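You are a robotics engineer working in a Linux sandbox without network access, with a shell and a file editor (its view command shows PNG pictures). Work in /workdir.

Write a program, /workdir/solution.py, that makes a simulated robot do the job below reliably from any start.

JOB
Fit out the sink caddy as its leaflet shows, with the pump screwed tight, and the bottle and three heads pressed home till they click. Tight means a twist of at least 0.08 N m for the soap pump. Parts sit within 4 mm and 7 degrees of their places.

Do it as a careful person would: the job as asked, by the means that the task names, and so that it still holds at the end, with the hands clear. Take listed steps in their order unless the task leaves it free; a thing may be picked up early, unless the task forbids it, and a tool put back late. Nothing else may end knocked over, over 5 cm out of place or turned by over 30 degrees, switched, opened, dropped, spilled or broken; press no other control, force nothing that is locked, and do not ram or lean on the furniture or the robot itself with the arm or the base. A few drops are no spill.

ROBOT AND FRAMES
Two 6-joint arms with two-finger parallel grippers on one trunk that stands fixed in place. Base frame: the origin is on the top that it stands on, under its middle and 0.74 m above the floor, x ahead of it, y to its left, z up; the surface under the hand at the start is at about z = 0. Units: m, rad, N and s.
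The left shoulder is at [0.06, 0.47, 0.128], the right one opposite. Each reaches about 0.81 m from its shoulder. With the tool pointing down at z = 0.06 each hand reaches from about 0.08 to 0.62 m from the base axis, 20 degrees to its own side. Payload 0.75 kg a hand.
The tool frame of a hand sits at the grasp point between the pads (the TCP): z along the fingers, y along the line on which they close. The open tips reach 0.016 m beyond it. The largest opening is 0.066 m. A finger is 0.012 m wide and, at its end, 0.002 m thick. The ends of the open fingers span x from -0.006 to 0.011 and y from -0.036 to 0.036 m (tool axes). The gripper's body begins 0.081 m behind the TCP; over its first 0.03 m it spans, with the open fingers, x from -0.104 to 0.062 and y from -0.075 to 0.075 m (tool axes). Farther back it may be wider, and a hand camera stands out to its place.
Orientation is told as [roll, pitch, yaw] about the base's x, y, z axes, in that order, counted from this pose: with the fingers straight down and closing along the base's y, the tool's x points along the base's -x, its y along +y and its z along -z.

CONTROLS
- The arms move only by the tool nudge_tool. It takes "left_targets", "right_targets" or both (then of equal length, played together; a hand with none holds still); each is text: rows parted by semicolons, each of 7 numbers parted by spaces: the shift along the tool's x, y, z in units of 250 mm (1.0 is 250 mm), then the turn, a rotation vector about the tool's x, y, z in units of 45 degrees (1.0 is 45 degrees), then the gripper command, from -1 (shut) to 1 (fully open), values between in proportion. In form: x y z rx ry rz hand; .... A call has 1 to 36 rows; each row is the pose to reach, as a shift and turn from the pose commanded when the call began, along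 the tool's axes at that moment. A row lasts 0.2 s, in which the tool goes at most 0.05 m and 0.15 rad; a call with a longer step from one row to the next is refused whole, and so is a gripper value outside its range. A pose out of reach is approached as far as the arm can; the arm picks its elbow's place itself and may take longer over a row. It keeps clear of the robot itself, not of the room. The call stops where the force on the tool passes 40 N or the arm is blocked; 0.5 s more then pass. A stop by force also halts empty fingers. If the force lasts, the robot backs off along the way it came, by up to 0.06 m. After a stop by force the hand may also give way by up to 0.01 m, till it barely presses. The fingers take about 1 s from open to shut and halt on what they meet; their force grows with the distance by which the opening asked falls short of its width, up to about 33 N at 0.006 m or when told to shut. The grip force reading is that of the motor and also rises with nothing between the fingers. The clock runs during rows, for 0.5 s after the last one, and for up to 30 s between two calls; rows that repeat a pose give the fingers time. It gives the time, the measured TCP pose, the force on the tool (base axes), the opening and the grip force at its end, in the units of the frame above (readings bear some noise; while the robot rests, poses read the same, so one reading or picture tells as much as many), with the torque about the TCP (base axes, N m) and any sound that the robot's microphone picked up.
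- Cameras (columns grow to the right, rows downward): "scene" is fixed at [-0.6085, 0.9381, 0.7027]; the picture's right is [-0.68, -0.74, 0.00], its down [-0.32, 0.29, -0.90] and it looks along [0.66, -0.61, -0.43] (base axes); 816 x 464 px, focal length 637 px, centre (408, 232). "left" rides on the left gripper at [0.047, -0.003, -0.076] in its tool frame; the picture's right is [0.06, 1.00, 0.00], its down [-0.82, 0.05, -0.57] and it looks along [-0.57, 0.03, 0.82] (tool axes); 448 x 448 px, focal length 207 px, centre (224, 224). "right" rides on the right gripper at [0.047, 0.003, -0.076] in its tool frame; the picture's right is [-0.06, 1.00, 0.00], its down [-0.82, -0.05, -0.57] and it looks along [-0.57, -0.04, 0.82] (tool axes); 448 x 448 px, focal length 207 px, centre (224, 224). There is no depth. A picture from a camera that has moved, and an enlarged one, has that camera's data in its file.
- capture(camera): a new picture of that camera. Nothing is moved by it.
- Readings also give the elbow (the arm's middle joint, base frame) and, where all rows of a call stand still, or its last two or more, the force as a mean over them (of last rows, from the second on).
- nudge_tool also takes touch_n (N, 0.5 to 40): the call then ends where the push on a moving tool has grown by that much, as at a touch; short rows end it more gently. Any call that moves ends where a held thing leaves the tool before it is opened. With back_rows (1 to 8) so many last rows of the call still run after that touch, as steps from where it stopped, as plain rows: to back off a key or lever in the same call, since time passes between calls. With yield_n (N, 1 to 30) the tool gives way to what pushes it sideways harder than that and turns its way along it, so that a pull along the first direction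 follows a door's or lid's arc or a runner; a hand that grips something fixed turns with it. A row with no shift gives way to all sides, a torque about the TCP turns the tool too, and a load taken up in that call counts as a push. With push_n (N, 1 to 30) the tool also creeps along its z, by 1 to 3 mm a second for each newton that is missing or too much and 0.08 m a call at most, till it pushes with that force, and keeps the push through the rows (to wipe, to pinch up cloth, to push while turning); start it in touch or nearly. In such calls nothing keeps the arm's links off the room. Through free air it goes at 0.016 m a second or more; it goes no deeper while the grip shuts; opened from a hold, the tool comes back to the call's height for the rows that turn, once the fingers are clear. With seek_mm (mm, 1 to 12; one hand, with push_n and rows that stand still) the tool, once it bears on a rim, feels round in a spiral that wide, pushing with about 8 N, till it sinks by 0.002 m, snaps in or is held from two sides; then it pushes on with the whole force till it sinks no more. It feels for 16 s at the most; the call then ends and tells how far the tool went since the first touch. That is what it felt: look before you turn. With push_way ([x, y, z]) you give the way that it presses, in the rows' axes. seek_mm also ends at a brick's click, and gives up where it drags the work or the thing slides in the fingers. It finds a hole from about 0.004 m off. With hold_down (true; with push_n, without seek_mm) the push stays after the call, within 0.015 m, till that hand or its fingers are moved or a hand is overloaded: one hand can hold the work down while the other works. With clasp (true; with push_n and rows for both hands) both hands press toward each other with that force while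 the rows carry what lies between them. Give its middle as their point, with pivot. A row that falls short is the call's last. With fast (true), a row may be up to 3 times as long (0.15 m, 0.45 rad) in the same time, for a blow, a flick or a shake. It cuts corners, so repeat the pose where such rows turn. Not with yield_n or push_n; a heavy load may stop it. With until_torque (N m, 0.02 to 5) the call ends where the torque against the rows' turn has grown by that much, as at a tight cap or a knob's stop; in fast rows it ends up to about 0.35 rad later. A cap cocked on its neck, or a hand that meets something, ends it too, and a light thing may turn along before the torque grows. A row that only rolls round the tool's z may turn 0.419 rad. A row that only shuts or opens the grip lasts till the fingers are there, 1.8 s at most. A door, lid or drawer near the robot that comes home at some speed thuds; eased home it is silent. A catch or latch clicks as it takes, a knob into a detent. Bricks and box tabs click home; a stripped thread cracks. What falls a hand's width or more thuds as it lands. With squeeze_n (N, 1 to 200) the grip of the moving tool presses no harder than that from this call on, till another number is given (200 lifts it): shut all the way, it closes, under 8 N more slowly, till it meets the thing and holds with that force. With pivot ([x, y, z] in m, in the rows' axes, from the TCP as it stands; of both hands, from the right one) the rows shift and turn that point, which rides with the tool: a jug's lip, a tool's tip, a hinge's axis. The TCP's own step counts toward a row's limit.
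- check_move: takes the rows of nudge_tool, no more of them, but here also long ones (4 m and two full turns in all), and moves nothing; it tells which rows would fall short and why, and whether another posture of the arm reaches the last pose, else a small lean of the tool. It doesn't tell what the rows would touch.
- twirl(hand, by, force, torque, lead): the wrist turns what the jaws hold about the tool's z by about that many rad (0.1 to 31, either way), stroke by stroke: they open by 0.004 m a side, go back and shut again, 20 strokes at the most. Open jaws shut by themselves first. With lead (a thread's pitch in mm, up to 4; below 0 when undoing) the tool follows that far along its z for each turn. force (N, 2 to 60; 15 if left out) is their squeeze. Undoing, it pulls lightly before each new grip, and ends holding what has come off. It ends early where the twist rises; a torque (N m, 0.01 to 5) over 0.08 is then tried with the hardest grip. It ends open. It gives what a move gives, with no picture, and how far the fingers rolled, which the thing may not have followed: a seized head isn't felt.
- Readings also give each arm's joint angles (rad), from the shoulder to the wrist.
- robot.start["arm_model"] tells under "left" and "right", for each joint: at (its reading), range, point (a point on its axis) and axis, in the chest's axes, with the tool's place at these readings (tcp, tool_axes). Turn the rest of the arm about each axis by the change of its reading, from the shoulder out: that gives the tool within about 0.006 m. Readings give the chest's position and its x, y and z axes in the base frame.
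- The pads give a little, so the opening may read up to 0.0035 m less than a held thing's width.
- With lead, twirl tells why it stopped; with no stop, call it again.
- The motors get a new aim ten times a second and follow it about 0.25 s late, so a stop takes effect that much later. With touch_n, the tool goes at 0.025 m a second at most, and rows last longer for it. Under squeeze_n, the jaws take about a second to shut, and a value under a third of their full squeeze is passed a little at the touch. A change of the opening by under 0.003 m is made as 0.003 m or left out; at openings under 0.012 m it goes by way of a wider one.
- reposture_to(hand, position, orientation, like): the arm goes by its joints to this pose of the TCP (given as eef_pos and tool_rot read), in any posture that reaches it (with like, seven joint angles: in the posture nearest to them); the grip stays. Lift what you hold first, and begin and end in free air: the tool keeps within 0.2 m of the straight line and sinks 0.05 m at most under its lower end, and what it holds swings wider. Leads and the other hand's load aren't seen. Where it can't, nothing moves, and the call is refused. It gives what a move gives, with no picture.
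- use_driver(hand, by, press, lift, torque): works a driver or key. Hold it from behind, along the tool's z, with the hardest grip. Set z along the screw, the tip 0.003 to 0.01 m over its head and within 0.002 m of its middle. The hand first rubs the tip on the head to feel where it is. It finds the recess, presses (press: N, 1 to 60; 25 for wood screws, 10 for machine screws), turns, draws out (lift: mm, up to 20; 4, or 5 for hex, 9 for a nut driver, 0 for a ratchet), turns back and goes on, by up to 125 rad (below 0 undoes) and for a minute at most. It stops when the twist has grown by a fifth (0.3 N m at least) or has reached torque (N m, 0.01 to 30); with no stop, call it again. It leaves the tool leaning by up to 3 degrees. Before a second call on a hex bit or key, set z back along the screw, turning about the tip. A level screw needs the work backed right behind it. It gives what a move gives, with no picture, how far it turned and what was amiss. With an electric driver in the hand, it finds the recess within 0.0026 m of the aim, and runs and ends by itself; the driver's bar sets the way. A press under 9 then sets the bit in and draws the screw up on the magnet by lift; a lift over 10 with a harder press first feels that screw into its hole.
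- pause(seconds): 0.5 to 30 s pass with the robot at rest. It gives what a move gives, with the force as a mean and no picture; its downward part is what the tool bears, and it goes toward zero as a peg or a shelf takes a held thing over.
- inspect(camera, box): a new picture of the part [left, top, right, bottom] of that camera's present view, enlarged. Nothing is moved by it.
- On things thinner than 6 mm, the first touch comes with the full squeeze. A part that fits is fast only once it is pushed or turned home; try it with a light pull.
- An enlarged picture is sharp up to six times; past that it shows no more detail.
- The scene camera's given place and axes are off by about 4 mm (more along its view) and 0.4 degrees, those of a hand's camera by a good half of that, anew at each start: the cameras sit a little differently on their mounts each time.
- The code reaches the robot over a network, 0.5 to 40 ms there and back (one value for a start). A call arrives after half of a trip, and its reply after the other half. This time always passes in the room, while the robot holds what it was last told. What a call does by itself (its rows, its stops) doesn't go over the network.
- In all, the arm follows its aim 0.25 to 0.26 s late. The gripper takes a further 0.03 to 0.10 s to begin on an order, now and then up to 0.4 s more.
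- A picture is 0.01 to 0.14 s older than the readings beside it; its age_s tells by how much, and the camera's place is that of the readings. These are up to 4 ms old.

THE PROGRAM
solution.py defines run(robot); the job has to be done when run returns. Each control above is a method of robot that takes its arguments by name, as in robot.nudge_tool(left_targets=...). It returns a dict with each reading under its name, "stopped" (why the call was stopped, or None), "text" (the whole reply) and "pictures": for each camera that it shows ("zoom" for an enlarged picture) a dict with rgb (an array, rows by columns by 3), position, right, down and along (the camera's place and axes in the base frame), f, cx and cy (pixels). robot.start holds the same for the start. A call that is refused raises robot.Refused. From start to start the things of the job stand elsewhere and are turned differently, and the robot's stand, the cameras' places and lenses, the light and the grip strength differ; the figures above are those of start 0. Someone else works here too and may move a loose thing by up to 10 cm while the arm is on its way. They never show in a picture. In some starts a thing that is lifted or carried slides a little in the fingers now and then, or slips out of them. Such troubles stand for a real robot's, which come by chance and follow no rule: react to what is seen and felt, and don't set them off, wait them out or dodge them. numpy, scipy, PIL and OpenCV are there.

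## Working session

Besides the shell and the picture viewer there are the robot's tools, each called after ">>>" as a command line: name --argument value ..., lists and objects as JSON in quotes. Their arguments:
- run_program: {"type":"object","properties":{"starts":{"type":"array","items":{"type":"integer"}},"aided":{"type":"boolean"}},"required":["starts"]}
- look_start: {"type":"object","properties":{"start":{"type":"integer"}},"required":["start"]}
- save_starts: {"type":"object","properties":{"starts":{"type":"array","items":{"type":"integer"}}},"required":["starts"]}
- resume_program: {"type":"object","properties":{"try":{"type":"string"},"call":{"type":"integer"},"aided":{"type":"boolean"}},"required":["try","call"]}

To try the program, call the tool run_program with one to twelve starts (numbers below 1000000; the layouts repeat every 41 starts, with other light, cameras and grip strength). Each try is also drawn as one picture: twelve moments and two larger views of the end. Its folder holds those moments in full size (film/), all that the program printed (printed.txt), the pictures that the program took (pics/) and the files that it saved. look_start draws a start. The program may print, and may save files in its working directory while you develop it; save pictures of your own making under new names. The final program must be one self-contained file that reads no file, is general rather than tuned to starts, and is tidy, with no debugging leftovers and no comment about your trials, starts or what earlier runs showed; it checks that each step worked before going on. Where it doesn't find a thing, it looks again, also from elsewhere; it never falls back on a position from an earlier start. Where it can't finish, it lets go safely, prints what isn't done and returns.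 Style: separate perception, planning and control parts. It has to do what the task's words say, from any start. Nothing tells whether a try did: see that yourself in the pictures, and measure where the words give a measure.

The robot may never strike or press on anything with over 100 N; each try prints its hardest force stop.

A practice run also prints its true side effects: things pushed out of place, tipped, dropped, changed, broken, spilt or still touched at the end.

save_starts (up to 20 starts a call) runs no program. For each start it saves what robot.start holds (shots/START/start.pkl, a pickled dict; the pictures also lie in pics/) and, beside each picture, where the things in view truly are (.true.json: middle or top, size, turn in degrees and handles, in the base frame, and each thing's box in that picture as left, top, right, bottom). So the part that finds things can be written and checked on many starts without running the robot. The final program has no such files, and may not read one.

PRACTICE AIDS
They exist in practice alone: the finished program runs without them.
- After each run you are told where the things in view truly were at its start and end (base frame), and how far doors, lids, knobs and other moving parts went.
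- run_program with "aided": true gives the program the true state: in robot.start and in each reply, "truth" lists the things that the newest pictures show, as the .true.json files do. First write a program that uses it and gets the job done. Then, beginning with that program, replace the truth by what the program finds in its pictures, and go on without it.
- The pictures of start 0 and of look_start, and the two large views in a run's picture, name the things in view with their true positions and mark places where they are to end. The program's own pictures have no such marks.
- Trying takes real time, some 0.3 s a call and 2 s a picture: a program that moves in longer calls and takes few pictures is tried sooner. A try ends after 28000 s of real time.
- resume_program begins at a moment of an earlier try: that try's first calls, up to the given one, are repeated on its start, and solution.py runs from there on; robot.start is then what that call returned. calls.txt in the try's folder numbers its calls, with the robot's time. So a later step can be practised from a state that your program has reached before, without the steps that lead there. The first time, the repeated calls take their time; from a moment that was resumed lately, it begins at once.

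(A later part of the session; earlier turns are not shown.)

```bash
cd /workdir; cat dev/src/30_vision.py dev/src/35_calibration.py
```

```text
# ======================================================================================
# Perception: pictures, edges and the fitting of shapes
# ======================================================================================

@dataclass(eq=False)
class Station:
    """A camera standing still, with the state of the robot at that time."""
    camera: str
    joints: dict
    gaps: dict
    pose: np.ndarray = None
    robot: Solids = None


class View:
    """One picture, plain or enlarged, from a station."""

    def __init__(self, station, picture):
        self.station = station
        self.rgb = np.ascontiguousarray(picture["rgb"][..., :3])
        self.focal = picture["f"]
        self.centre = np.array([picture["cx"], picture["cy"]]) - 0.5
        self.size = np.array(self.rgb.shape[1::-1])

    @property
    def eye(self):
        return self.station.pose[:3, 3]

    def project(self, points, camera=None):
        """Pixel places and depths of points in the base frame."""
        camera = self.station.pose if camera is None else camera
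        local = (points - camera[:3, 3]) @ camera[:3, :3]
        depth = np.maximum(local[..., 2], 1e-4)
        return self.centre + self.focal * local[..., :2] / depth[..., None], depth

    def rays(self, pixels):
        local = np.c_[(pixels - self.centre) / self.focal, np.ones(len(pixels))]
        return local @ self.station.pose[:3, :3].T

    def holds(self, pixels, border=3):
        return np.all((pixels >= border) & (pixels <= self.size - 1 - border), axis=-1)

    def shows(self, points, blockers=()):
        """Which points are in the picture and hidden neither by the robot nor by the blockers."""
        seen = self.holds(self.project(points)[0])
        for solids in (self.station.robot, *blockers):
            seen[seen] = ~solids.hide(points[seen], self.eye)
        return seen

    def pixel_size(self, point):
        return self.project(point)[1] / self.focal

    def contrast(self, blur):
        """Brightness and two colour differences, smoothed."""
        mix = np.array([[0.3, 0.45, 0.25], [0.9, -0.9, 0], [-0.35, -0.35, 0.7]], np.float32)
        return cv2.GaussianBlur(cv2.transform(self.rgb.astype(np.float32), mix), (0, 0), blur)


def lookup(image, pixels, border=cv2.BORDER_CONSTANT):
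    """The image's values at pixel places of any array shape."""
    places = pixels.astype(np.float32).reshape(-1, pixels.shape[-2], 2)
    values = [cv2.remap(image, places[i:i + 30000], None, cv2.INTER_LINEAR, borderMode=border)
              for i in range(0, len(places), 30000)]
    return np.concatenate(values).reshape(pixels.shape[:-1] + image.shape[2:])


def edges_near(view, pixels, normals, reach):
    """Up to three edges across each pixel within reach (px): their offsets and merits."""
    step = np.maximum(0.5, reach / 14)
    typical = float(np.median(step))
    stride = max(1.0, typical)
    across = np.arange(-16, 17) * step[:, None]
    sideways = normals[:, None, ::-1] * [-1, 1] * (np.arange(-2, 3) * stride)[:, None]
    places = pixels[:, None, None] + sideways[:, :, None] + (across[..., None] * normals[:, None])[:, None]
    patch = lookup(view.contrast(max(0.7, 0.7 * typical)), places, cv2.BORDER_REPLICATE)
    profile = patch.mean(1)
    slope = length(profile[:, 2:] - profile[:, :-2]) / (2 * step[:, None])
    skew = length(patch[:, 3:].mean(1) - patch[:, :2].mean(1))[:, 1:-1] / (3 * stride)
    before, here, after = slope[:, :-2], slope[:, 1:-1], slope[:, 2:]
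    strength = np.where((here > before) & (here >= after), (here - 1.5 * skew[:, 1:-1]) * stride, 0)
    best = np.argsort(-strength, 1)[:, :3]
    before, here, after, strength = (np.take_along_axis(a, best, 1) for a in (before, here, after, strength))
    peak = 0.5 * (before - after) / np.minimum(before - 2 * here + after, -1e-6)
    strength = np.maximum(strength - 0.8, 0)
    merit = strength / (0.5 * strength + 0.5 * strength[:, :1] + 2.0)
    return (best - 14 + np.clip(peak, -0.5, 0.5)) * step[:, None], merit


def certainty(shift_doubt, turn_doubt, axes=np.eye(3)):
    """The information matrix of a pose with these standard deviations along and about axes."""
    frame = np.kron(np.eye(2), axes)
    doubts = np.r_[np.ones(3) * shift_doubt, np.ones(3) * turn_doubt]
    return frame @ np.diag(doubts ** -2.0) @ frame.T


def on_table(shift_doubt, turn_doubt):
    return certainty((shift_doubt, shift_doubt, 0.02 * MM), (1e-4, 1e-4, turn_doubt))


@dataclass(eq=False)
class Guess:
    """A shape's pose while it is being fitted. prior tells how sure the first pose is, for
    shifts of the pivot (own frame) and turns about it. Fitting fills in the rest."""
    shape: Shape
    pose: np.ndarray
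    prior: np.ndarray
    pivot: np.ndarray = None
    support: float = 0.0
    seen: float = 0.0
    doubt: np.ndarray = None

    def __post_init__(self):
        self.pivot = self.shape.centre if self.pivot is None else np.asarray(self.pivot, float)

    @property
    def frame(self):
        return self.pose @ shift(*self.pivot)

    def spread(self, point):
        """The largest standard deviation of a point (own frame) in any direction."""
        lever = np.c_[np.eye(3), np.cross(np.eye(3), self.pose[:3, :3] @ (point - self.pivot)).T]
        return np.sqrt(np.linalg.eigvalsh(lever @ self.doubt @ lever.T)[-1])


class Match:
    """The edges of one guess in one view, each with the picture's edges near it."""

    def __init__(self, guess, view, blockers, reach):
        self.guess, self.view = guess, view
        self.spacing = max(2 * MM, 3 * view.pixel_size(guess.frame[:3, 3]), guess.shape.radius / 45)
        points, ways = guess.shape.outline(guess.pose, view.eye, self.spacing)
        seen = view.shows(apply(guess.pose, points), blockers)
        self.points, ways = points[seen], ways[seen]
        if len(self.points):
            self.pixels, depth = view.project(apply(guess.pose, self.points))
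            ahead = view.project(apply(guess.pose, self.points + 1e-4 * ways))[0]
            self.normals = unit(ahead - self.pixels)[:, ::-1] * [-1, 1]
            self.scale = depth / view.focal
            self.offsets, self.merits = edges_near(view, self.pixels, self.normals, reach / self.scale)

    def pull(self, width):
        """Per sample: the miss (m), how well it is matched, its standard deviation, the point
        and the direction in which moving the point changes the miss."""
        camera = self.view.station.pose
        points = apply(self.guess.pose, self.points)
        pixels = self.view.project(points)[0]
        misses = (self.offsets - np.sum((pixels - self.pixels) * self.normals, 1)[:, None]) \
            * self.scale[:, None]
        noise = np.hypot(0.45 * self.scale, 0.25 * MM)
        weights = self.merits * np.exp(-0.5 * (misses / np.maximum(width, 1.2 * noise)[:, None]) ** 2)
        total = weights.sum(1)
        depthwise = -np.sum(self.normals * (pixels - self.view.centre), 1) / self.view.focal
        return (np.sum(weights * misses, 1) / (total + 1e-9), total / (total + 0.12),
                np.maximum(noise, width), points, np.c_[self.normals, depthwise] @ camera[:3, :3].T)


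def fit(guesses, views, reaches, blockers=(), loose=None):
    """Moves the guesses, and the stations in loose (station: prior), till the edges agree.
    Each of the reaches is one round with edges sought that far. Returns, per loose station,
    the information that the pictures gave about it."""
    loose = loose or {}
    slots = {item: slice(6 * i, 6 * i + 6) for i, item in enumerate([*guesses, *loose])}
    priors = {**{g: g.prior for g in guesses}, **loose}
    frame = lambda item: item.pose if item in loose else item.frame
    origins = {item: frame(item) for item in slots}
    for reach in reaches:
        solids = {g: g.shape.solids.placed(g.pose, 0.7 * MM) for g in guesses}
        matches = [Match(g, view, [*blockers, *(solids[o] for o in guesses if o is not g)], reach)
                   for g in guesses for view in views]
        matches = [m for m in matches if len(m.points)]
        for width in reach * np.array([0.5, 0.4, 0.3, 0.25, 0.2]):
            evidence, push = np.zeros((6 * len(slots),) * 2), np.zeros(6 * len(slots))
            for match in matches:
                miss, matched, noise, points, ways = match.pull(width)
                J = np.zeros((len(miss), len(push)))
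                for item, sign in ((match.guess, 1), (match.view.station, -1)):
                    if item in slots:
                        J[:, slots[item]] = sign * np.c_[ways, np.cross(points - frame(item)[:3, 3], ways)]
                weighted = J.T * (0.3 * matched / noise ** 2)
                evidence += weighted @ J
                push += weighted @ miss
            total = evidence.copy()
            for item, slot in slots.items():
                total[slot, slot] += priors[item]
                push[slot] -= priors[item] @ twist_between(origins[item], frame(item))
            step = np.linalg.solve(total, push)
            for item, slot in slots.items():
                moved = nudged(frame(item), step[slot])
                item.pose = moved if item in loose else moved @ shift(*-item.pivot)
    doubt = np.linalg.inv(total)
    for g in guesses:
        marks = [(m.pull(0.5 * MM)[1], m.spacing) for m in matches if m.guess is g]
        g.seen = sum(len(a) * spacing for a, spacing in marks)
        g.support = sum(np.sum(a > 0.5) * spacing for a, spacing in marks) / max(g.seen, 1e-9)
        g.doubt = doubt[slots[g], slots[g]]
    return {station: evidence[slots[station], slots[station]] for station in loose}


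def edge_agreement(view, grain, points, ways, moves):
    """For each of the moves (poses) the summed agreement of the moved edges with the picture's."""
    pixels = view.project(apply(moves, points))[0]
    run = view.project(points + 1e-4 * ways)[0] - view.project(points)[0]
    angle = 2 * np.arctan2(run[:, 1], run[:, 0])
    found = lookup(grain, pixels)
    return np.minimum(found[..., 0] * np.cos(angle) + found[..., 1] * np.sin(angle), 0.7).sum(-1)


# ======================================================================================
# Perception: finding the caddy and calibrating the arms on it
# ======================================================================================

FIXED = certainty(1e-6, 1e-6)


def grain_of(image, blur):
    """Direction of the edges as (cos, sin) of its double angle, spread over blur pixels."""
    gx, gy = (cv2.Sobel(image, -1, *d, scale=1 / 8) for d in ((1, 0), (0, 1)))
    xx, yy, xy = (cv2.transform(a * b, np.ones((1, 3))) for a, b in ((gx, gx), (gy, gy), (gx, gy)))
    power = xx + yy
    scale = 1 / (0.3 * power + 0.7 * cv2.dilate(power, np.ones((3, 3))) + 3)
    return cv2.GaussianBlur(np.dstack([(yy - xx) * scale, -2 * xy * scale]), (0, 0), blur) * min(max(blur, 1), 3)


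def match_caddy(view, centre, span, yaws):
    """The best fit of the caddy's top in a plan view made from the picture: merit and pose."""
    cell, half = 3 * MM, 54
    x, y = (centre[i] + cell * np.arange(-int(span[i] / cell) - half, int(span[i] / cell) + half + 1) for i in (0, 1))
    pixels, depth = view.project(np.stack(np.broadcast_arrays(x, y[:, None], RIM), -1))
    plan = lookup(view.contrast(0.7), pixels, cv2.BORDER_REPLICATE)
    grain = grain_of(plan, 1.6) * (view.holds(pixels) & (depth > 0.05))[..., None].astype(np.float32)
    points, ways = CADDY.outline(np.eye(4), UP, cell)
    points, ways = points[points[:, 2] > RIM / 2], ways[points[:, 2] > RIM / 2]
    weights = np.where(np.abs(points[:, 1]) < 40 * MM, 1.0, 0.5)
    best = (0.0, None)
    for yaw in yaws:
        columns, rows = np.round(apply(spin(2, yaw), points)[:, :2] / cell + half).astype(int).T
        angle = 2 * (np.arctan2(ways[:, 1], ways[:, 0]) + yaw)
        template = np.zeros((2 * half + 1, 2 * half + 1, 2), np.float32)
        np.add.at(template, (rows, columns), np.c_[np.cos(angle), np.sin(angle)] * weights[:, None] / weights.sum())
        _, merit, _, (i, j) = cv2.minMaxLoc(cv2.matchTemplate(np.clip(grain, -0.5, 0.5), template, cv2.TM_CCORR))
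        if merit > best[0]:
            best = (merit, shift(x[i + half], y[j + half]) @ spin(2, yaw))
    return best


@dataclass
class Sighting:
    """Where a hand camera stood in the caddy's frame at these joint readings. weight turns a
    miss (in the camera's axes) into standard deviations."""
    side: str
    q: np.ndarray
    camera: np.ndarray
    weight: np.ndarray


def sight_caddy(views, caddy, reaches):
    """Fits the camera of these views to the caddy; None if the edges do not agree."""
    station = views[0].station
    told = station.pose
    guess = Guess(CADDY, caddy, FIXED)
    slack = (reaches[0] / (12 * MM)) ** 1.6
    information = fit([guess], views, reaches, loose={station: certainty(20 * MM * slack, 4 * DEG * slack)})[station]
    camera, station.pose = station.pose, told
    if guess.support < 0.62 or guess.seen < 0.7:
        return None
    axes = np.kron(np.eye(2), camera[:3, :3])
    doubt = np.linalg.inv(axes.T @ information @ axes + np.eye(6)) + np.linalg.inv(certainty(0.25 * MM, 0.05 * DEG))
    return Sighting(station.camera, station.joints[station.camera], inverse(caddy) @ camera,
                    np.linalg.inv(np.linalg.cholesky(doubt)))


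def find_caddy(overviews):
    """The caddy's pose according to the overview that shows it best, or None."""
    matches = [(*match_caddy(views[0], (0.3, 0), (0.24, 0.38), np.arange(72) * 5 * DEG), views) for views in overviews]
    for merit, caddy, views in sorted(matches, key=lambda match: -match[0])[:5]:
        sighting = sight_caddy(views, caddy, np.array([12, 8, 5, 3, 2]) * MM) if merit > 0.1 else None
        if sighting:
            return caddy
    return None


def locate_on_caddy(views, caddy, trusted):
    """A sighting from these views; the caddy is searched for unless the camera's pose is trusted."""
    sighting = sight_caddy(views, caddy, np.array([6, 4, 2.5, 1.5]) * MM) if trusted else None
    if sighting is None:
        yaws = np.arctan2(caddy[1, 0], caddy[0, 0]) + np.arange(-4, 5) * 2.5 * DEG
        merit, near = match_caddy(views[0], caddy[:2, 3], (0.08, 0.08), yaws)
        if merit > 0.1:
            sighting = sight_caddy(views, near, np.array([12, 8, 5, 3, 2, 1.5]) * MM)
    return sighting


def calibrate(arms, sightings, caddy):
    """Sets the errors of both arms so that they explain the sightings. Returns the caddy's pose
    and each sighting's miss in standard deviations."""
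    expected = np.tile([5 * MM] * 3 + [0.01] * 3 + [0.03] * 6 + [2 * MM] * 3 + [0.005] * 3, 2)
    told = {side: [s for s in sightings if s.side == side] for side in SIDES}

    def misses(values):
        found = []
        placed = nudged(caddy, np.array([values[36], values[37], 0, 0, 0, values[38]]))
        for side, errors in zip(SIDES, values[:36].reshape(2, 18)):
            arms[side].set_errors(errors)
            if told[side]:
                cameras = arms[side].tool(np.array([s.q for s in told[side]])) @ arms[side].mount
                gaps = inverse(cameras) @ placed @ np.array([s.camera for s in told[side]])
                twists = np.c_[gaps[:, :3, 3], gaps[:, 2, 1], gaps[:, 0, 2], gaps[:, 1, 0]]
                found += [s.weight @ twist for s, twist in zip(told[side], twists)]
        return placed, np.array(found)

    def cost(values):
        found = misses(values)[1]
        return np.r_[(found / (1 + np.sum(found ** 2, 1, keepdims=True) / 40) ** 0.4).ravel(), values[:36] / expected]

    start = np.r_[arms["left"].errors, arms["right"].errors, 0, 0, 0]
    placed, found = misses(least_squares(cost, start, x_scale=0.01, max_nfev=25).x)
    return placed, length(found)
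```

```bash
cd /workdir; cat dev/src/50_space.py dev/src/55_regrasp.py
```

```text
# ======================================================================================
# Planning: free space, paths and viewpoints
# ======================================================================================

PARKED = np.array([0.0, -0.35, 1.6, 0.0, 1.85, 0.0])
JOINT_COST = np.array([1.2, 1.2, 1.0, 0.6, 0.6, 0.5])
HAND_BALLS = np.array([[0, 0, -5, 42], [0, 0, -45, 62], [0, 50, -82, 38], [0, -50, -82, 38],
                       [40, 0, -83, 30], [-60, 0, -118, 42], [-98, 0, -118, 40], [-8, 0, -120, 45],
                       [-8, 0, -165, 45], [0, 0, -200, 45]]) * MM


@lru_cache(None)
def skin_of(shape, spacing):
    return shape.skin(spacing)[0]


@lru_cache(None)
def hand_points(gap, spacing):
    finger = skin_of(FINGER, spacing)
    return np.vstack([apply(T, finger) for T in finger_poses(np.eye(4), gap)])


def arm_balls(arm, q):
    """Centres and radii of balls around the upper arm (4), the forearm (4) and the hand."""
    upper, fore, _, tool = arm.links(q)
    along = np.outer([0.0, 0.09, 0.18, 0.27], UP)
    centres = np.concatenate([apply(upper, along), apply(fore, along), apply(tool, HAND_BALLS[:, :3])], -2)
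    return centres, np.r_[[0.07] * 4, [0.055] * 4, HAND_BALLS[:, 3]]


def ball_gaps(first, second):
    (a, a_radii), (b, b_radii) = first, second
    return length(a[..., :, None, :] - b[..., None, :, :]) - a_radii[:, None] - b_radii


class Terrain:
    """A height map of the table with everything on it."""
    CELL, CORNER, SIZE = 2 * MM, np.array([-0.4, -0.9]), np.array([650, 900])

    def __init__(self, placed=(), unexplored=False):
        x, y = np.meshgrid(*(self.CORNER[i] + self.CELL * np.arange(self.SIZE[i]) for i in (0, 1)),
                           indexing="ij", sparse=True)
        self.heights = np.where((x > 0.78) | (y > 0.74) | (y < -0.69), 0.9, 0.0).astype(np.float32)
        if unexplored:
            self.heights = np.maximum(self.heights, np.clip(2 * (x - 0.33), 0.14, 0.28)).astype(np.float32)
        for shape, T in placed:
            for cloud, planes in zip(shape.clouds, shape.solids.placed(T, MM).pieces()):
                self.draw(apply(T, cloud), planes)
        self.grown = {}

    def cells(self, points):
        return np.clip(((points[..., :2] - self.CORNER) / self.CELL + 0.5).astype(int), 0, self.SIZE - 1)

    def draw(self, cloud, planes):
        low, high = self.cells(cloud.min(0) - 2 * MM), self.cells(cloud.max(0) + 2 * MM) + 1
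        x, y = (self.CORNER[i] + self.CELL * np.arange(low[i], high[i]) for i in (0, 1))
        top = np.full((len(x), len(y)), np.inf)
        bottom = -top
        for a, b, c, d in planes:
            level = -(a * x[:, None] + b * y + d) / (c if abs(c) > 1e-6 else 1e-6)
            if c > -1e-6:
                top = np.minimum(top, level)
            else:
                bottom = np.maximum(bottom, level)
        patch = self.heights[low[0]:high[0], low[1]:high[1]]
        patch[...] = np.maximum(patch, np.where(top > bottom, top - MM, 0))

    def height(self, points, margin):
        """The greatest height within margin of each point."""
        size = 2 * int(margin / self.CELL + 0.25) + 1
        if size not in self.grown:
            self.grown[size] = cv2.dilate(self.heights, cv2.getStructuringElement(cv2.MORPH_ELLIPSE, (size, size)))
        cells = self.cells(points)
        return self.grown[size][cells[..., 0], cells[..., 1]]

    def clears(self, poses, points, margin):
        """For each of the poses, whether the points that it carries keep the margin."""
        free = np.ones(len(poses), bool)
        for some in np.array_split(np.arange(len(poses)), len(poses) * len(points) // 100000 + 1):
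            placed = apply(poses[some], points)
            free[some] = np.all(placed[..., 2] > self.height(placed, margin) + margin, axis=-1)
        return free


class Space:
    """The room in which one arm may move, with its fingers this far apart and perhaps a load
    (its shape and its pose in the tool frame). other holds the balls around the other arm."""

    def __init__(self, arm, terrain, other=None, gap=OPEN, load=None):
        self.arm, self.terrain, self.other, self.gap, self.load = arm, terrain, other, round(gap, 3), load

    def with_gap(self, gap):
        return Space(self.arm, self.terrain, self.other, gap, self.load)

    def allows(self, q, margin):
        spacing = 6 * MM if margin < 6 * MM else 14 * MM
        _, fore, _, tool = self.arm.links(q)
        checks = [(tool, hand_points(self.gap, spacing), margin),
                  (tool, skin_of(PALM, 14 * MM), max(margin, 6 * MM)),
                  (fore, skin_of(FOREARM, 30 * MM), max(margin, 14 * MM))]
        if self.load:
            checks.append((tool, apply(self.load[1], skin_of(self.load[0], spacing)), margin))
        centres, radii = arm_balls(self.arm, q)
        free = ball_gaps((centres[:, :4], radii[:4]), (centres[:, 8:], radii[8:])).min((1, 2)) > 0.01
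        free &= np.abs(centres[:, 4, 1]) < 0.585
        if self.other is not None:
            free &= ball_gaps((centres, radii), self.other).min((1, 2)) > 0.02
        for poses, points, keep in checks:
            free[free] = self.terrain.clears(poses[free], points, keep)
        return free

    def passable(self, waypoints, margin):
        """Whether the way is free; the margin may be narrower close to its two ends."""
        q = densely(waypoints, 0.025)
        tips = self.arm.tool(q)[:, :3, 3]
        near = np.minimum(*(np.maximum(length(tips - tips[i]), 0.3 * length(q - q[i])) for i in (0, -1))) < 0.04
        return all(self.allows(some, keep).all() for some, keep in (
            (q[~near][::5], margin), (q[~near], margin), (q[near], min(margin, 4 * MM))))

    def path(self, start, goal, margin=16 * MM):
        """Waypoints from start to goal: straight if possible, else lifted, else by a detour."""
        lifts = [0.0, 0.08, 0.18, 0.32, 0.5]
        ways = [[start, lifted(start, a), lifted(goal, b), goal] for a in lifts for b in lifts]
        chance = np.random.default_rng(0)
        for _ in range(150):
            a, b, share = chance.uniform(0.05, 0.5), chance.uniform(0.05, 0.5), chance.uniform(0, 1, 6)
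            middle = start + (goal - start) * share
            middle[1:3] += (PARKED[1:3] - middle[1:3]) * chance.uniform(0.2, 1.1)
            ways.append([start, lifted(start, a), middle, lifted(goal, b), goal])
        for way in sorted(ways, key=lambda way: travel(np.diff(way, axis=0)).sum()):
            if self.passable(way, margin):
                return densely(way, 0.02)
        raise Trouble("there is no free way for the arm")


def lifted(q, by):
    return q - [0, by, 0, 0, 0, 0]


def travel(change):
    return length(change * JOINT_COST)


def densely(waypoints, step):
    waypoints = np.array(waypoints)
    along = np.r_[0, np.cumsum(travel(np.diff(waypoints, axis=0)) + 1e-9)]
    at = np.union1d(np.linspace(0, along[-1], int(along[-1] / step) + 2), along)
    return np.stack([np.interp(at, along, column) for column in waypoints.T], -1)


def viewpoints(space, point, distances, tilts, margin=20 * MM):
    """Postures that show the point in the part of the hand camera's picture that the fingers
    leave free, with their camera poses. tilts are angles of sight from the vertical."""
    quarter = np.arange(12) * 30 * DEG
    heading, tilt, roll, distance = np.array([
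        (h, t, r, d) for t in tilts for h in (quarter if t else [0.0]) for r in quarter for d in distances]).T
    sight = spin(2, heading) @ spin(1, tilt) @ spin(2, roll) @ DOWNWARD
    tools = sight @ spin(1, 8 * DEG)
    tools[:, :3, 3] = point - sight[:, :3, 2] * distance[:, None] - tools[:, :3, :3] @ space.arm.mount[:3, 3]
    q, room = space.arm.solve(tools)
    q, tools = q[room > 0.1], tools[room > 0.1]
    free = space.allows(q, margin)
    return q[free], tools[free] @ space.arm.mount


# ======================================================================================
# Planning: which hand takes a part how, and where it changes its grip on the way
# ======================================================================================

HOVER = 80 * MM
REGRASP_COST = 1.2


def backed(tool, distance, upward):
    """The tool drawn back along its own z (upward = 0), straight up (1) or in between."""
    moved = tool.copy()
    moved[..., :3, 3] += distance * unit(upward * UP - (1 - upward) * tool[..., :3, 2])
    return moved


@dataclass
class Stance:
    """A hand's pose at a part that rests at `place`; upward tells the way in and out (see backed)."""
    side: str
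    hold: Hold
    tool: np.ndarray
    place: np.ndarray
    upward: float
    cost: float


class Stances:
    """The best stance for each of some places and each of some (side, hold) options."""

    def __init__(self, spaces, options, places, symmetries, lift, lean_cost):
        self.options, self.places = options, np.array(places)
        self.cost = np.full((len(places), len(options)), np.inf)
        self.choices = {}
        for k, (side, hold) in enumerate(options):
            turned = self.places[:, None] @ symmetries
            costs, upward = rate_stances(spaces[side], hold, turned @ hold.tool, lift, lean_cost)
            best = np.arange(len(places)), costs.argmin(1)
            self.cost[:, k] = costs[best] + hold.cost
            self.choices[k] = turned[best], upward[best]

    def stance(self, place, option):
        (side, hold), (turned, upward) = self.options[option], self.choices[option]
        return Stance(side, hold, turned[place] @ hold.tool, turned[place], upward[place], self.cost[place, option])


def rate_stances(space, hold, tools, lift, lean_cost):
    """The cost of each tool pose (infinite where it won't do) and the best way in to it."""
    size, tools = tools.shape[:-2], tools.reshape(-1, 4, 4)
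    cost, upward = np.full(len(tools), np.inf), np.zeros(len(tools))
    space = space.with_gap(hold.gap)
    left = np.flatnonzero((tools[:, 2, 2] < -0.3) & (np.abs(tools[:, 2, 1]) < 0.14))
    q, room = space.arm.solve(tools[left])
    room = np.minimum(room, space.arm.solve(raised(tools[left], lift))[1])
    good = room > 0.03
    good[good] = space.allows(q[good], 1.5 * MM)
    left, q, room = left[good], q[good], room[good]
    plain = lean_cost * np.arccos(np.minimum(-tools[left, 2, 2], 1)) ** 2 + 2 * np.maximum(0.25 - room, 0) \
        + 0.5 * ~space.allows(q, 3.5 * MM) + 0.2 * ~space.allows(q, 8 * MM) \
        + 0.06 * q[:, 3] ** 2 + 0.15 * np.maximum(q[:, 1], 0) ** 2 + 2 * np.abs(tools[left, 2, 1])
    for way in (0.0, 0.5, 1.0):
        good = np.isinf(cost[left])
        for distance, margin in ((HOVER, 5 * MM), (45 * MM, 2 * MM), (20 * MM, 1.5 * MM)):
            there, room = space.arm.solve(backed(tools[left[good]], distance, way))
            good[good] = (room > 0.02) & (np.abs(there - q[good]).max(1) < 1.0) & space.allows(there, margin)
        cost[left[good]], upward[left[good]] = plain[good] + 0.4 * way, way
    return cost.reshape(size), upward.reshape(size)


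def free_places(terrain, kind):
    """Poses in which a part may be set down on open table."""
    spots = np.array([(x, y, 0) for x in np.arange(0.1, 0.52, 0.035) for y in np.arange(-0.42, 0.43, 0.035)])
    room = sum(terrain.height(spots, margin) < 3 * MM for margin in (44 * MM, 60 * MM, 80 * MM))
    chosen = []
    for k in np.argsort(np.abs(spots[:, 1]) + np.abs(spots[:, 0] - 0.25) - room):
        if room[k] and all(length(spots[k] - other) > 0.09 for other in chosen):
            chosen.append(spots[k])
    places = []
    for rest in kind.rests[:kind.stable]:
        rest = shift(*-apply(rest, kind.shape.centre)[:2]) @ rest
        repeats = kind.turns if rest[2, 2] > 0.9 else 1 + kind.reversible
        yaws = np.arange(0, 360 / repeats, 30) * DEG
        places += [shift(*spot) @ spin(2, yaw) @ rest for spot in chosen[:16] for yaw in yaws]
    places = np.array(places).reshape(-1, 4, 4)
    return places[terrain.clears(raised(places, 20 * MM), skin_of(kind.shape, 14 * MM) , 15 * MM)] if len(places) else places


def hands_apart(first, second):
    """Whether two holds on the same part leave room for both hands."""
    solids = Solids.joined([PALM.solids.placed(first.tool, 14 * MM)]
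                           + [FINGER.solids.placed(T, 4 * MM) for T in finger_poses(first.tool, first.gap)])
    points = np.vstack([hand_points(round(second.gap, 3), 6 * MM), skin_of(PALM, 14 * MM)])
    return solids.distance(apply(second.tool, points)).min() > 0


class Route:
    """Plans a part's way to its seat. spaces: the room for each arm without the part itself."""

    def __init__(self, spaces, part, seat, shunned):
        self.spaces, self.part, self.kind, self.shunned = spaces, part, part.kind, shunned
        self.options = [(side, hold) for side in SIDES for hold in self.kind.holds]
        self.seat = seat
        self.finishes = self.at_seat(self.options)

    def at_seat(self, options):
        return Stances(self.spaces, options, [self.seat], self.kind.symmetries, self.part.entry + 25 * MM, 0.8)

    def penalty(self, purpose, options):
        return np.array([self.shunned.get((purpose, side, hold), 0.0) for side, hold in options])

    def from_rest(self):
        """The stance in which to pick the part up where it is now."""
        lift = 45 * MM if self.part.rider_of else 25 * MM
        starts = Stances(self.spaces, self.options, [self.part.pose], self.kind.symmetries, lift, 0.25)
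        costs = starts.cost[0] + self.penalty("pick", self.options)
        return starts.stance(0, self.onward(self.options, costs, self.finishes)[0])

    def from_hand(self, side, hold):
        """Where to take the part that is held thus: ("seat", stance), ("table", stance) or
        ("hand", (giver's stance, taker's stance))."""
        options = [(side, hold)]
        return self.onward(options, np.zeros(1), self.at_seat(options))[1:]

    def onward(self, options, costs, finishes):
        """The best of the options that have these costs so far, and its next destination."""
        direct = costs + finishes.cost[0] + self.penalty("seat", options)
        first = int(np.argmin(direct))
        plans = [(direct[first], first, "seat", lambda: finishes.stance(0, first))]
        usable = np.flatnonzero(np.isfinite(costs))
        if len(usable) and direct[first] > costs.min() + REGRASP_COST + self.finishes.cost.min():
            change = self.by_table if self.kind.stable else self.by_hand
            cost, index, purpose, stance = change([options[k] for k in usable], costs[usable])
            plans.append((cost, usable[index], purpose, stance))
        cost, index, purpose, stance = min(plans, key=lambda plan: plan[0])
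        if not np.isfinite(cost):
            raise Trouble(f"no way was found to bring the {self.part.name} to its place")
        print("   route", self.part.name, purpose, round(cost, 2))  #DEV
        return index, purpose, stance()

    def remaining(self):
        return self.finishes.cost[0] + self.penalty("seat", self.options)

    @cached_property
    def places(self):
        return free_places(self.spaces["left"].terrain, self.kind)

    def on_table(self, options):
        return Stances(self.spaces, options, self.places, self.kind.symmetries, 25 * MM, 0.25)

    def by_table(self, options, costs):
        if not len(self.places):
            return np.inf, 0, "table", None
        first = self.on_table(options)
        so_far = costs + first.cost + self.penalty("table", options) + REGRASP_COST
        last = np.flatnonzero(np.isfinite(self.remaining()))
        ahead = (self.on_table([self.options[k] for k in last]).cost + self.remaining()[last]).min(1, initial=np.inf)
        if (so_far + ahead[:, None]).min() > costs.min() + 2 * REGRASP_COST + 2.0:
            steps = self.on_table(self.options).cost
            for _ in range(2):
                in_hand = (steps + ahead[:, None]).min(0) + REGRASP_COST
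                ahead = np.minimum(ahead, (steps + in_hand).min(1))
        place, index = np.unravel_index(np.argmin(so_far + ahead[:, None]), so_far.shape)
        return so_far[place, index] + ahead[place], index, "table", lambda: first.stance(place, index)

    def by_hand(self, options, costs):
        places = np.array([shift(x, y, z) @ spin(2, yaw * DEG) @ spin(0, lean * DEG)
                           for x, y, z in ((0.26, 0, 0.17), (0.2, 0, 0.21), (0.32, 0, 0.22))
                           for yaw in range(0, 360, 30) for lean in (-25, 0, 25)])
        unturned, remaining = np.eye(4)[None], self.remaining()
        takers = [(side, Hold(S @ hold.tool, hold.width), cost) for (side, hold), cost in zip(self.options, remaining)
                  for S in self.kind.symmetries if np.isfinite(cost)]
        giving = Stances(self.spaces, options, places, unturned, 0.0, 0.2)
        taking = Stances(self.spaces, [taker[:2] for taker in takers], places, unturned, 0.0, 0.2)
        total = (costs + giving.cost)[:, :, None] + (taking.cost + [taker[2] for taker in takers])[:, None] + REGRASP_COST
        for (i, (side, hold)), (j, (other, taken, _)) in itertools.product(enumerate(options), enumerate(takers)):
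            if np.isfinite(total[:, i, j]).any() and (side == other or not hands_apart(hold, taken)):
                total[:, i, j] = np.inf
        for flat in np.argsort(total, axis=None)[:200]:
            place, i, j = np.unravel_index(flat, total.shape)
            pair = giving.stance(place, i), taking.stance(place, j)
            if np.isfinite(total[place, i, j]) and not pair[0].upward + pair[1].upward:
                arms = [self.spaces[s.side].arm for s in pair]
                gaps = ball_gaps(*(arm_balls(arm, arm.solve(s.tool)[0]) for arm, s in zip(arms, pair)))
                if min(gaps[:8].min(), gaps[:, :8].min()) > 0.03:
                    return total[place, i, j], i, "hand", lambda: pair
        return np.inf, 0, "hand", None
```

```bash
cd /workdir; cat dev/src/70_control.py dev/src/80_explore.py dev/devtools.py dev/off.py dev/build.py dev/t20.py dev/x2.py
```

```text
# ======================================================================================
# Control: the two arms, their grippers and the cameras
# ======================================================================================

class Hand:
    """One arm with its gripper: its last readings and what it was last told."""

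    def __init__(self, side, start):
        self.side, self.arm = side, Kinematics(side, start)
        self.opening = 1.0
        self.load = None
        self.aim = None
        self.read(start)

    def read(self, reply):
        self.q = self.arm.joints(reply, self.side)
        self.gap = reply[self.side + "_finger_gap"]
        self.force = np.array(reply.get(self.side + "_mean force", reply[self.side + "_wrist_force"]))

    @property
    def tool(self):
        return self.arm.tool(self.q)


class Rig:
    """The robot's controls in terms of joint paths, true poses and views."""

    def __init__(self, robot):
        self.robot = robot
        self.hands = {side: Hand(side, robot.start) for side in SIDES}
        self.pictures = {name: (p["f"], np.array([p["cx"], p["cy"]]), np.array(p["rgb"].shape[1::-1]))
                         for name, p in robot.start["pictures"].items()}
        self.scene_pose = camera_pose(robot.start["pictures"]["scene"])

    def other(self, hand):
        return self.hands[SIDES[1 - SIDES.index(hand.side)]]

    def call(self, control, **arguments):
        try:
            reply = getattr(self.robot, control)(**arguments)
        except self.robot.Refused as refusal:
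            raise Trouble(f"{control} was refused: {refusal}") from None
        if "left_eef_pos" in reply:
            for hand in self.hands.values():
                hand.read(reply)
        return reply

    def set_aim(self, hand, q):
        """Makes the arm's command known exactly by stating it anew."""
        T = hand.arm.told_tool(q)
        R = (T @ DOWNWARD)[:3, :3]
        angles = [np.arctan2(R[2, 1], R[2, 2]), -np.arcsin(R[2, 0]), np.arctan2(R[1, 0], R[0, 0])]
        self.call("reposture_to", hand=hand.side, position=T[:3, 3].tolist(),
                  orientation=[float(a) for a in angles], like=np.insert(q, 2, 0).tolist())
        hand.aim = q

    def send(self, hand, aims, **options):
        """Plays one row for each of the aims (joint angles); returns the last reply."""
        for first in range(0, len(aims), 36):
            some = aims[first:first + 36]
            steps = inverse(hand.arm.told_tool(hand.aim)) @ hand.arm.told_tool(some)
            rows = "; ".join(" ".join(f"{value:.6f}" for value in (
                *(T[:3, 3] / 0.25), *(vector_of(T[:3, :3]) / (45 * DEG)), hand.opening)) for T in steps)
            reply = self.call("nudge_tool", **{hand.side + "_targets": rows}, **options)
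            hand.aim = hand.q if reply["stopped"] else some[-1]
            if reply["stopped"]:
                break
        return reply

    def follow(self, hand, path, speed=0.22, rest=1, **options):
        """Goes along a dense path of joint angles, easing in and out."""
        sag, lag = hand.arm.droop(path)
        ahead = np.zeros_like(path)
        for k in range(1, len(path)):
            ahead[k] = np.clip(ahead[k - 1] + (path[k] - path[k - 1]) / 0.01, -1, 1)
        aims = np.vstack([hand.aim, (path - sag + 0.8 * lag * ahead)[1:]])
        tools = hand.arm.told_tool(aims)
        turns = length(np.diff(tools[:, :3, :3], axis=0).reshape(-1, 9)) / np.sqrt(2)
        rows = np.r_[0, np.cumsum(np.maximum.reduce([
            length(np.diff(tools[:, :3, 3], axis=0)) / (0.2 * speed), turns / min(0.135, 1.2 * speed),
            np.abs(np.diff(aims, axis=0)).max(1) / 0.2]) + 1e-9)]
        count = int(rows[-1]) + 3
        pace = np.minimum(np.minimum(np.arange(count), np.arange(count)[::-1]) * 0.4 + 0.3, 1.0)
        while pace.sum() < rows[-1]:
            pace = np.insert(pace, count // 2, 1.0)
        at = np.r_[np.cumsum(pace) / pace.sum(), np.ones(rest)] * rows[-1]
        return self.send(hand, np.stack([np.interp(at, rows, column) for column in aims.T], -1), **options)

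    def station(self, camera):
        station = Station(camera, {s: h.q for s, h in self.hands.items()}, {s: h.gap for s, h in self.hands.items()})
        self.locate(station)
        return station

    def locate(self, station):
        """Works out from the present calibration where the station's camera and the robot were."""
        arms = {side: hand.arm for side, hand in self.hands.items()}
        arm = arms.get(station.camera)
        station.pose = arm.tool(station.joints[station.camera]) @ arm.mount if arm else self.scene_pose
        station.robot = Solids.joined([POLE.solids] + [
            arm_solids(arms[side], station.joints[side], station.gaps[side]) for side in SIDES])

    def picture(self, station, box=None):
        if box is None:
            return View(station, self.call("capture", camera=station.camera)["pictures"][station.camera])
        return View(station, self.call("inspect", camera=station.camera, box=[int(b) for b in box])["pictures"]["zoom"])

    def close_up(self, station, points):
        """An enlarged picture that holds the points, as far as the camera sees them."""
        focal, centre, size = self.pictures[station.camera]
        local = apply(inverse(station.pose), points)
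        pixels = np.clip(centre + focal * local[:, :2] / np.maximum(local[:, 2:], 0.01), 0, size)
        low, high = pixels.min(0), pixels.max(0)
        span = size * np.clip(np.max((high - low + 10) / size), 1 / 6, 1)
        corner = np.clip((low + high - span) / 2, 0, size - span)
        return self.picture(station, np.r_[corner, corner + span])


# ======================================================================================
# Control: moving about and looking
# ======================================================================================

class Explorer:
    """Moves the arms through free space and keeps the model of the table up to date."""

    def __init__(self, robot):
        self.rig = Rig(robot)
        self.hands = list(self.rig.hands.values())
        self.fixtures = [(POLE, np.eye(4))] + [(FOOT, hand.arm.base) for hand in self.hands]
        self.terrain = Terrain(self.fixtures, unexplored=True)

    def space(self, hand):
        other = self.rig.other(hand)
        return Space(hand.arm, self.terrain, arm_balls(other.arm, other.q))

    def go(self, hand, q):
        path = self.space(hand).path(hand.q, q)
        reply = self.rig.follow(hand, path)
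        REC.append((hand.side, path, hand.aim, hand.q, reply["stopped"]))  #DEV
        if reply["stopped"]:
            self.rig.set_aim(hand, hand.q)
            raise Trouble(reply["stopped"])

    def rise(self):
        for hand in self.hands:
            self.rig.set_aim(hand, lifted(hand.q, 0.03))
            self.rig.follow(hand, densely([hand.q, lifted(hand.q, 0.25)], 0.02))
        for hand in self.hands:
            self.go(hand, PARKED)

    def survey(self, hand, variant=0):
        """Overviews of this arm's half of the table: per station a plain and two enlarged ones."""
        sign = 1 if hand.side == "left" else -1
        found = []
        for x, y in ((0.1, 0.42), (0.31, 0.42), (0.52, 0.42), (0.52, 0.14), (0.31, 0.14), (0.1, 0.14)):
            point = np.array([x + 0.05 * np.sin(2 * variant), sign * (y - 0.1 * np.sin(variant)), 0.02])
            q, cameras = viewpoints(self.space(hand), point, (0.36, 0.42), np.array([0, 12, 24, 34]) * DEG)
            if len(q):
                cost = 0.15 * travel(q - hand.q) + angle_between(cameras[:, :3, 3] - point, UP) \
                    + 2 * np.abs(cameras[:, variant % 2, 0])
                self.go(hand, q[np.argmin(cost)])
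                station = self.rig.station(hand.side)
                found.append([self.rig.picture(station, box) for box in (None, (0, 0, 236, 236), (212, 0, 448, 236))])
        self.go(hand, PARKED)
        return found

    def study_caddy(self, hand, caddy, sightings, taken):
        """Views the caddy in widely different postures; returns its pose after calibrating."""
        arms = {h.side: h.arm for h in self.hands}
        top = apply(caddy, RIM * UP)
        q, cameras = viewpoints(self.space(hand), top, (0.22, 0.32, 0.44), np.array([0, 20, 38, 50]) * DEG)
        worth = (0.6 + 0.4 * np.abs(cameras[:, :3, 0] @ caddy[:3, 0])) / length(cameras[:, :3, 3] - top) ** 0.3
        chosen = [q[np.argmax(worth)]]
        while len(chosen) < 11:
            chosen.append(q[np.argmax(travel(q[:, None] - chosen).min(1) * worth)])
        index = 0
        while chosen:
            self.go(hand, chosen.pop(index))
            station = self.rig.station(hand.side)
            known = sum(s.side == hand.side for s in sightings) >= 2
            outline = apply(caddy, CADDY.points * [1.1, 1.3, 1])
            views = [self.rig.close_up(station, outline) if known else self.rig.picture(station)]
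            KEPT.append(views)  #DEV
            taken.append(views)
            sighting = locate_on_caddy(views, caddy, known)
            if sighting:
                sightings.append(sighting)
                caddy = calibrate(arms, sightings, caddy)[0]
            index = np.argmin(travel(np.array(chosen) - hand.q)) if chosen else 0
        self.go(hand, PARKED)
        return caddy

    def get_bearings(self):
        """Finds the caddy and calibrates both arms. Returns the caddy's pose and the overviews."""
        for variant in range(4):
            overviews = [views for hand in self.hands for views in self.survey(hand, variant)]
            caddy = find_caddy(overviews)
            if caddy is None:
                continue
            sightings, taken = [], list(overviews)
            for hand in self.hands:
                caddy = self.study_caddy(hand, caddy, sightings, taken)
            for reaches in ([5, 3, 2, 1.5], [2.5, 1.5, 1.2]):
                for views in taken:
                    self.rig.locate(views[0].station)
                sightings = [s for s in (sight_caddy(views, caddy, np.array(reaches) * MM) for views in taken) if s]
                caddy, misses = calibrate({h.side: h.arm for h in self.hands}, sightings, caddy)
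            print("calibration", variant, [sum(s.side == side for s in sightings) for side in SIDES], misses.round(1))  #DEV
            if all(sum(s.side == side and miss < 7 for s, miss in zip(sightings, misses)) >= 8 for side in SIDES):
                for views in overviews:
                    self.rig.locate(views[0].station)
                return caddy, overviews
            for hand in self.hands:
                hand.arm.set_errors(np.zeros(18))
        raise Trouble("the caddy was not found")


# ---- dev only ----
import pickle, time, os, sys, glob, json
np.set_printoptions(suppress=True, precision=2, linewidth=200)


class Log:
    def __init__(s, robot):
        s.robot = robot; s.start = robot.start; s.Refused = robot.Refused; s.n = 0; s.log = []; s.keep('start', {}, robot.start, 0)

    def keep(s, name, kw, r, dt):
        r = dict(r); r['pictures'] = {c: {k: v for k, v in p.items() if k != 'rgb'} for c, p in r.get('pictures', {}).items()}
        s.log.append((s.n, name, kw, r, dt))

    def __getattr__(s, name):
        def f(**kw):
            t = time.time(); r = getattr(s.robot, name)(**kw); s.n += 1; s.keep(name, kw, r, time.time() - t); return r
        return f

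    def save(s):
        pickle.dump(s.log, open('log.pkl', 'wb'))


def overlay(view, items, scale=2, blockers=(), robot=False, crop=None):
    im = cv2.resize(view.rgb[..., ::-1], None, fx=scale, fy=scale, interpolation=cv2.INTER_CUBIC)
    for k, (shape, T) in enumerate(items):
        pts = apply(T, shape.outline(T, view.eye, max(1 * MM, 5 / scale * view.pixel_size(T[:3, 3])))[0])
        if not len(pts): continue
        seen = view.shows(pts, blockers) if not robot else np.ones(len(pts), bool)
        for u, s in zip(view.project(pts)[0], seen):
            if view.holds(u, 0): cv2.circle(im, tuple(((u + .5) * scale * 16 - 8).astype(int)), 14, (0, 0, 255) if s else (255, 128, 0), -1, cv2.LINE_AA, 4)
    return im


REC = []; KEPT = []


def dump(rig, groups, name='st.pkl', **extra):
    st = [(v[0].station.camera, v[0].station.joints, v[0].station.gaps, [(w.rgb, w.focal, w.centre) for w in v]) for v in groups]
    pickle.dump((st, REC, rig.robot.start, dict(errors={s: h.arm.errors for s, h in rig.hands.items()}, **extra)), open(name, 'wb'))


def true_poses(TT, colours=None):
    """poses of the kit from a truth list (dev only)"""
    P = {}; pads = 0; divs = 0
    for t in TT:
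        n = t['name']; c = np.array(t['centre']); Y = spin(2, t['yaw'] * DEG)
        name = {'sink caddy': 'caddy', 'packing block': 'block', 'caddy leaflet': 'leaflet', 'dish soap bottle': 'bottle', 'soap pump': 'pump', 'pump head': 'pump head', 'dish brush handle': 'dish handle', 'cup brush handle': 'cup handle', 'dish brush head': 'dish head', 'cup brush head': 'cup head'}.get(n)
        if n == 'washing-up pad': name = ('blue', 'yellow', 'red')[pads] + ' pad'; pads += 1
        if n == 'caddy divider': name = ('first', 'second')[divs] + ' divider'; divs += 1
        K = KINDS[name.split()[-1] if name.endswith(('pad', 'divider')) else name]
        R = Y @ (spin(2, TRUE_TURN.get(name.split()[-1] if 'pad' in name else name, 0) * DEG) @ (lying(0) if t['tilt'] > 45 else np.eye(4)))
        R[:3, 3] = c - apply(R, K.shape.centre); P[name] = R
    return P


TRUE_TURN = {'pump': 180, 'bottle': 0, 'cup head': 180}
import sys; sys.path.insert(0,'/workdir/dev')
from sol import *
from mont import mont
from layouts import things
class Fake:
    Refused=Exception
    def __init__(s,start): s.start=start
def load(run,name='st'):
    st,rec,start,X=pickle.load(open(f'{run}/{name}.pkl','rb')); rig=Rig(Fake(start)); out=[]
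    for s,e in X['errors'].items(): rig.hands[s].arm.set_errors(e)
    for cam,j,g,vs in st:
        S=Station(cam,j,g); rig.locate(S)
        out.append((S,[View(S,dict(rgb=r,f=f,cx=c[0]+.5,cy=c[1]+.5)) for r,f,c in vs]))
    X['rec']=rec; return rig,out,X
def truth(run): return things(int(run.rstrip('/').split('start')[1])%41)
def bgr(v): return v.rgb[...,::-1].copy()
import glob,sys,re
def source(final=False,extra=(),upto='99'):
    out=[]
    for f in [f for f in sorted(glob.glob('/workdir/dev/src/*.py')) if f.split('/')[-1][:2]<=upto]+list(extra):
        for l in open(f):
            if final and l.rstrip().endswith('#DEV'): continue
            out.append(l)
    return ''.join(out)
if __name__=='__main__':
    a=sys.argv[1:]
    if a==['final']: s=source(True)
    else: s=source(False,['/workdir/dev/devtools.py']+a)
    open('/workdir/solution.py','w').write(s); open('/workdir/dev/sol.py','w').write(source(False,['/workdir/dev/devtools.py']))
    compile(s,'solution.py','exec'); print(len(s.splitlines()),'lines')
from off import *
import io,contextlib
def sim(s,verbose=False):
    start=pickle.load(open(f'shots/{s}/start.pkl','rb')); rig=Rig(Fake(start)); P=true_poses(things(s)); K=kit(); rng=np.random.default_rng(s)
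    for n,T in P.items():
        if n in('pump','bottle','cup head') and rng.random()<.5: c=apply(T,K[n].shape.centre); T=shift(*c)@spin(2,np.pi)@shift(*-c)@T
        K[n].pose=T
    if 'caddy' not in P: return print(s,'no caddy')
    fx=[(POLE,np.eye(4))]+[(FOOT,h.arm.base) for h in rig.hands.values()]; out=[]; t0=time.time()
    for p in list(K.values())[3:]:
        seat=p.parent.pose@p.seat
        if p.name=='pump head': seat[:3,:3]=K['caddy'].pose[:3,:3]
        if p.pose is None: p.pose=seat; out.append('?'); continue
        if 'divider' in p.name: p.rider_of=K['block']
        terrain=Terrain(fx+[(t.shape,t.pose) for t in K.values() if t is not p and t.pose is not None])
        spaces={sd:Space(h.arm,terrain,arm_balls(rig.other(h).arm,PARKED)) for sd,h in rig.hands.items()}; txt=''
        lean=lambda st:'%s%d'%(st.side[0],np.degrees(np.arccos(min(1,-st.tool[2,2]))))+("'" if st.upward else '')+('!' if st.cost>1.3 else '')
        try:
          with contextlib.redirect_stdout(io.StringIO()):
            R=Route(spaces,p,seat,{}); held=None
            for k in range(6):
                if held is None: st=R.from_rest(); txt+=lean(st); held=(st.side,st.hold)
                what,st=R.from_hand(*held)
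                if what=='seat': txt+='>'+lean(st); break
                if what=='table': txt+='>'+lean(st)+'_'; p.pose=st.place; held=None; p.rider_of=None
                else: txt+='>'+lean(st[0])+'='+lean(st[1]); held=(st[1].side,st[1].hold)
        except Trouble as e: txt+='FAIL'
        p.pose=seat; out.append(txt)
    print(s,'%.0fs'%(time.time()-t0),' | '.join(out),flush=True)
for s in map(int,sys.argv[1:]): sim(s)


def run(robot):
    sys.path.insert(0, '/workdir/dev'); os.system('true')
    cwd = os.getcwd(); start = int(cwd.split('start')[-1]); os.chdir('/workdir'); from layouts import things; TT = things(start % 41); os.chdir(cwd)
    robot = Log(robot); cv2.setNumThreads(1)
    ex = Explorer(robot); rig = ex.rig; ex.rise(); t0 = time.process_time()
    caddy, ov = ex.get_bearings(); print('cpu', time.process_time() - t0)
    dump(rig, ov + KEPT, caddy=caddy)
    if start not in CLOSE: return
    obst = []
    for t in TT:
        c = np.array(t['centre']); s = np.array(t['size']) * 1e3 / 2
        if t['name'] == 'caddy leaflet': obst.append((LEAFLET, shift(c[0], c[1]) @ spin(2, t['yaw'] * DEG))); continue
        r = max(s[:2]) if t['name'] != 'sink caddy' else None
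        obst.append((CADDY, caddy) if r is None else (Shape([loft((0, max(r, 30)), (c[2] * 2e3 + 5, max(r, 30)))]), shift(c[0], c[1])))
    ex.terrain = Terrain(ex.fixtures + obst); G = []; names = []
    for h in ex.hands:
        for t in sorted(TT, key=lambda t: t['centre'][1]):
            c = np.array(t['centre'])
            if (c[1] > 0) != (h.side == 'left') or t['name'] in ('sink caddy',) or t['name'] == 'caddy divider' and 'caddy divider' in names: continue
            big = t['name'] == 'caddy leaflet'; rad = max(t['size']) / 2 + 0.012
            q, cams = viewpoints(ex.space(h), c, (0.33, 0.42) if big else (0.19, 0.24), np.array([0, 30, 55, 68]) * DEG)
            d = unit(cams[:, :3, 3] - c); ch = [int(np.argmax(d[:, 2] - 0.02 * travel(q - h.q)))]
            for k in range(3): ch.append(int(np.argmax(angle_between(d[:, None], d[ch]).min(1) - 0.03 * travel(q - h.q))))
            for k in ch:
                try: ex.go(h, q[k])
                except Trouble as e: print(e); continue
                S = rig.station(h.side); G.append([rig.close_up(S, c + rad * np.vstack([np.eye(3), -np.eye(3)]))]); names.append(t['name'])
        ex.go(h, PARKED)
    dump(rig, G, 'close.pkl', names=names, caddy=caddy)


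CLOSE = (0, 12, 21)
```

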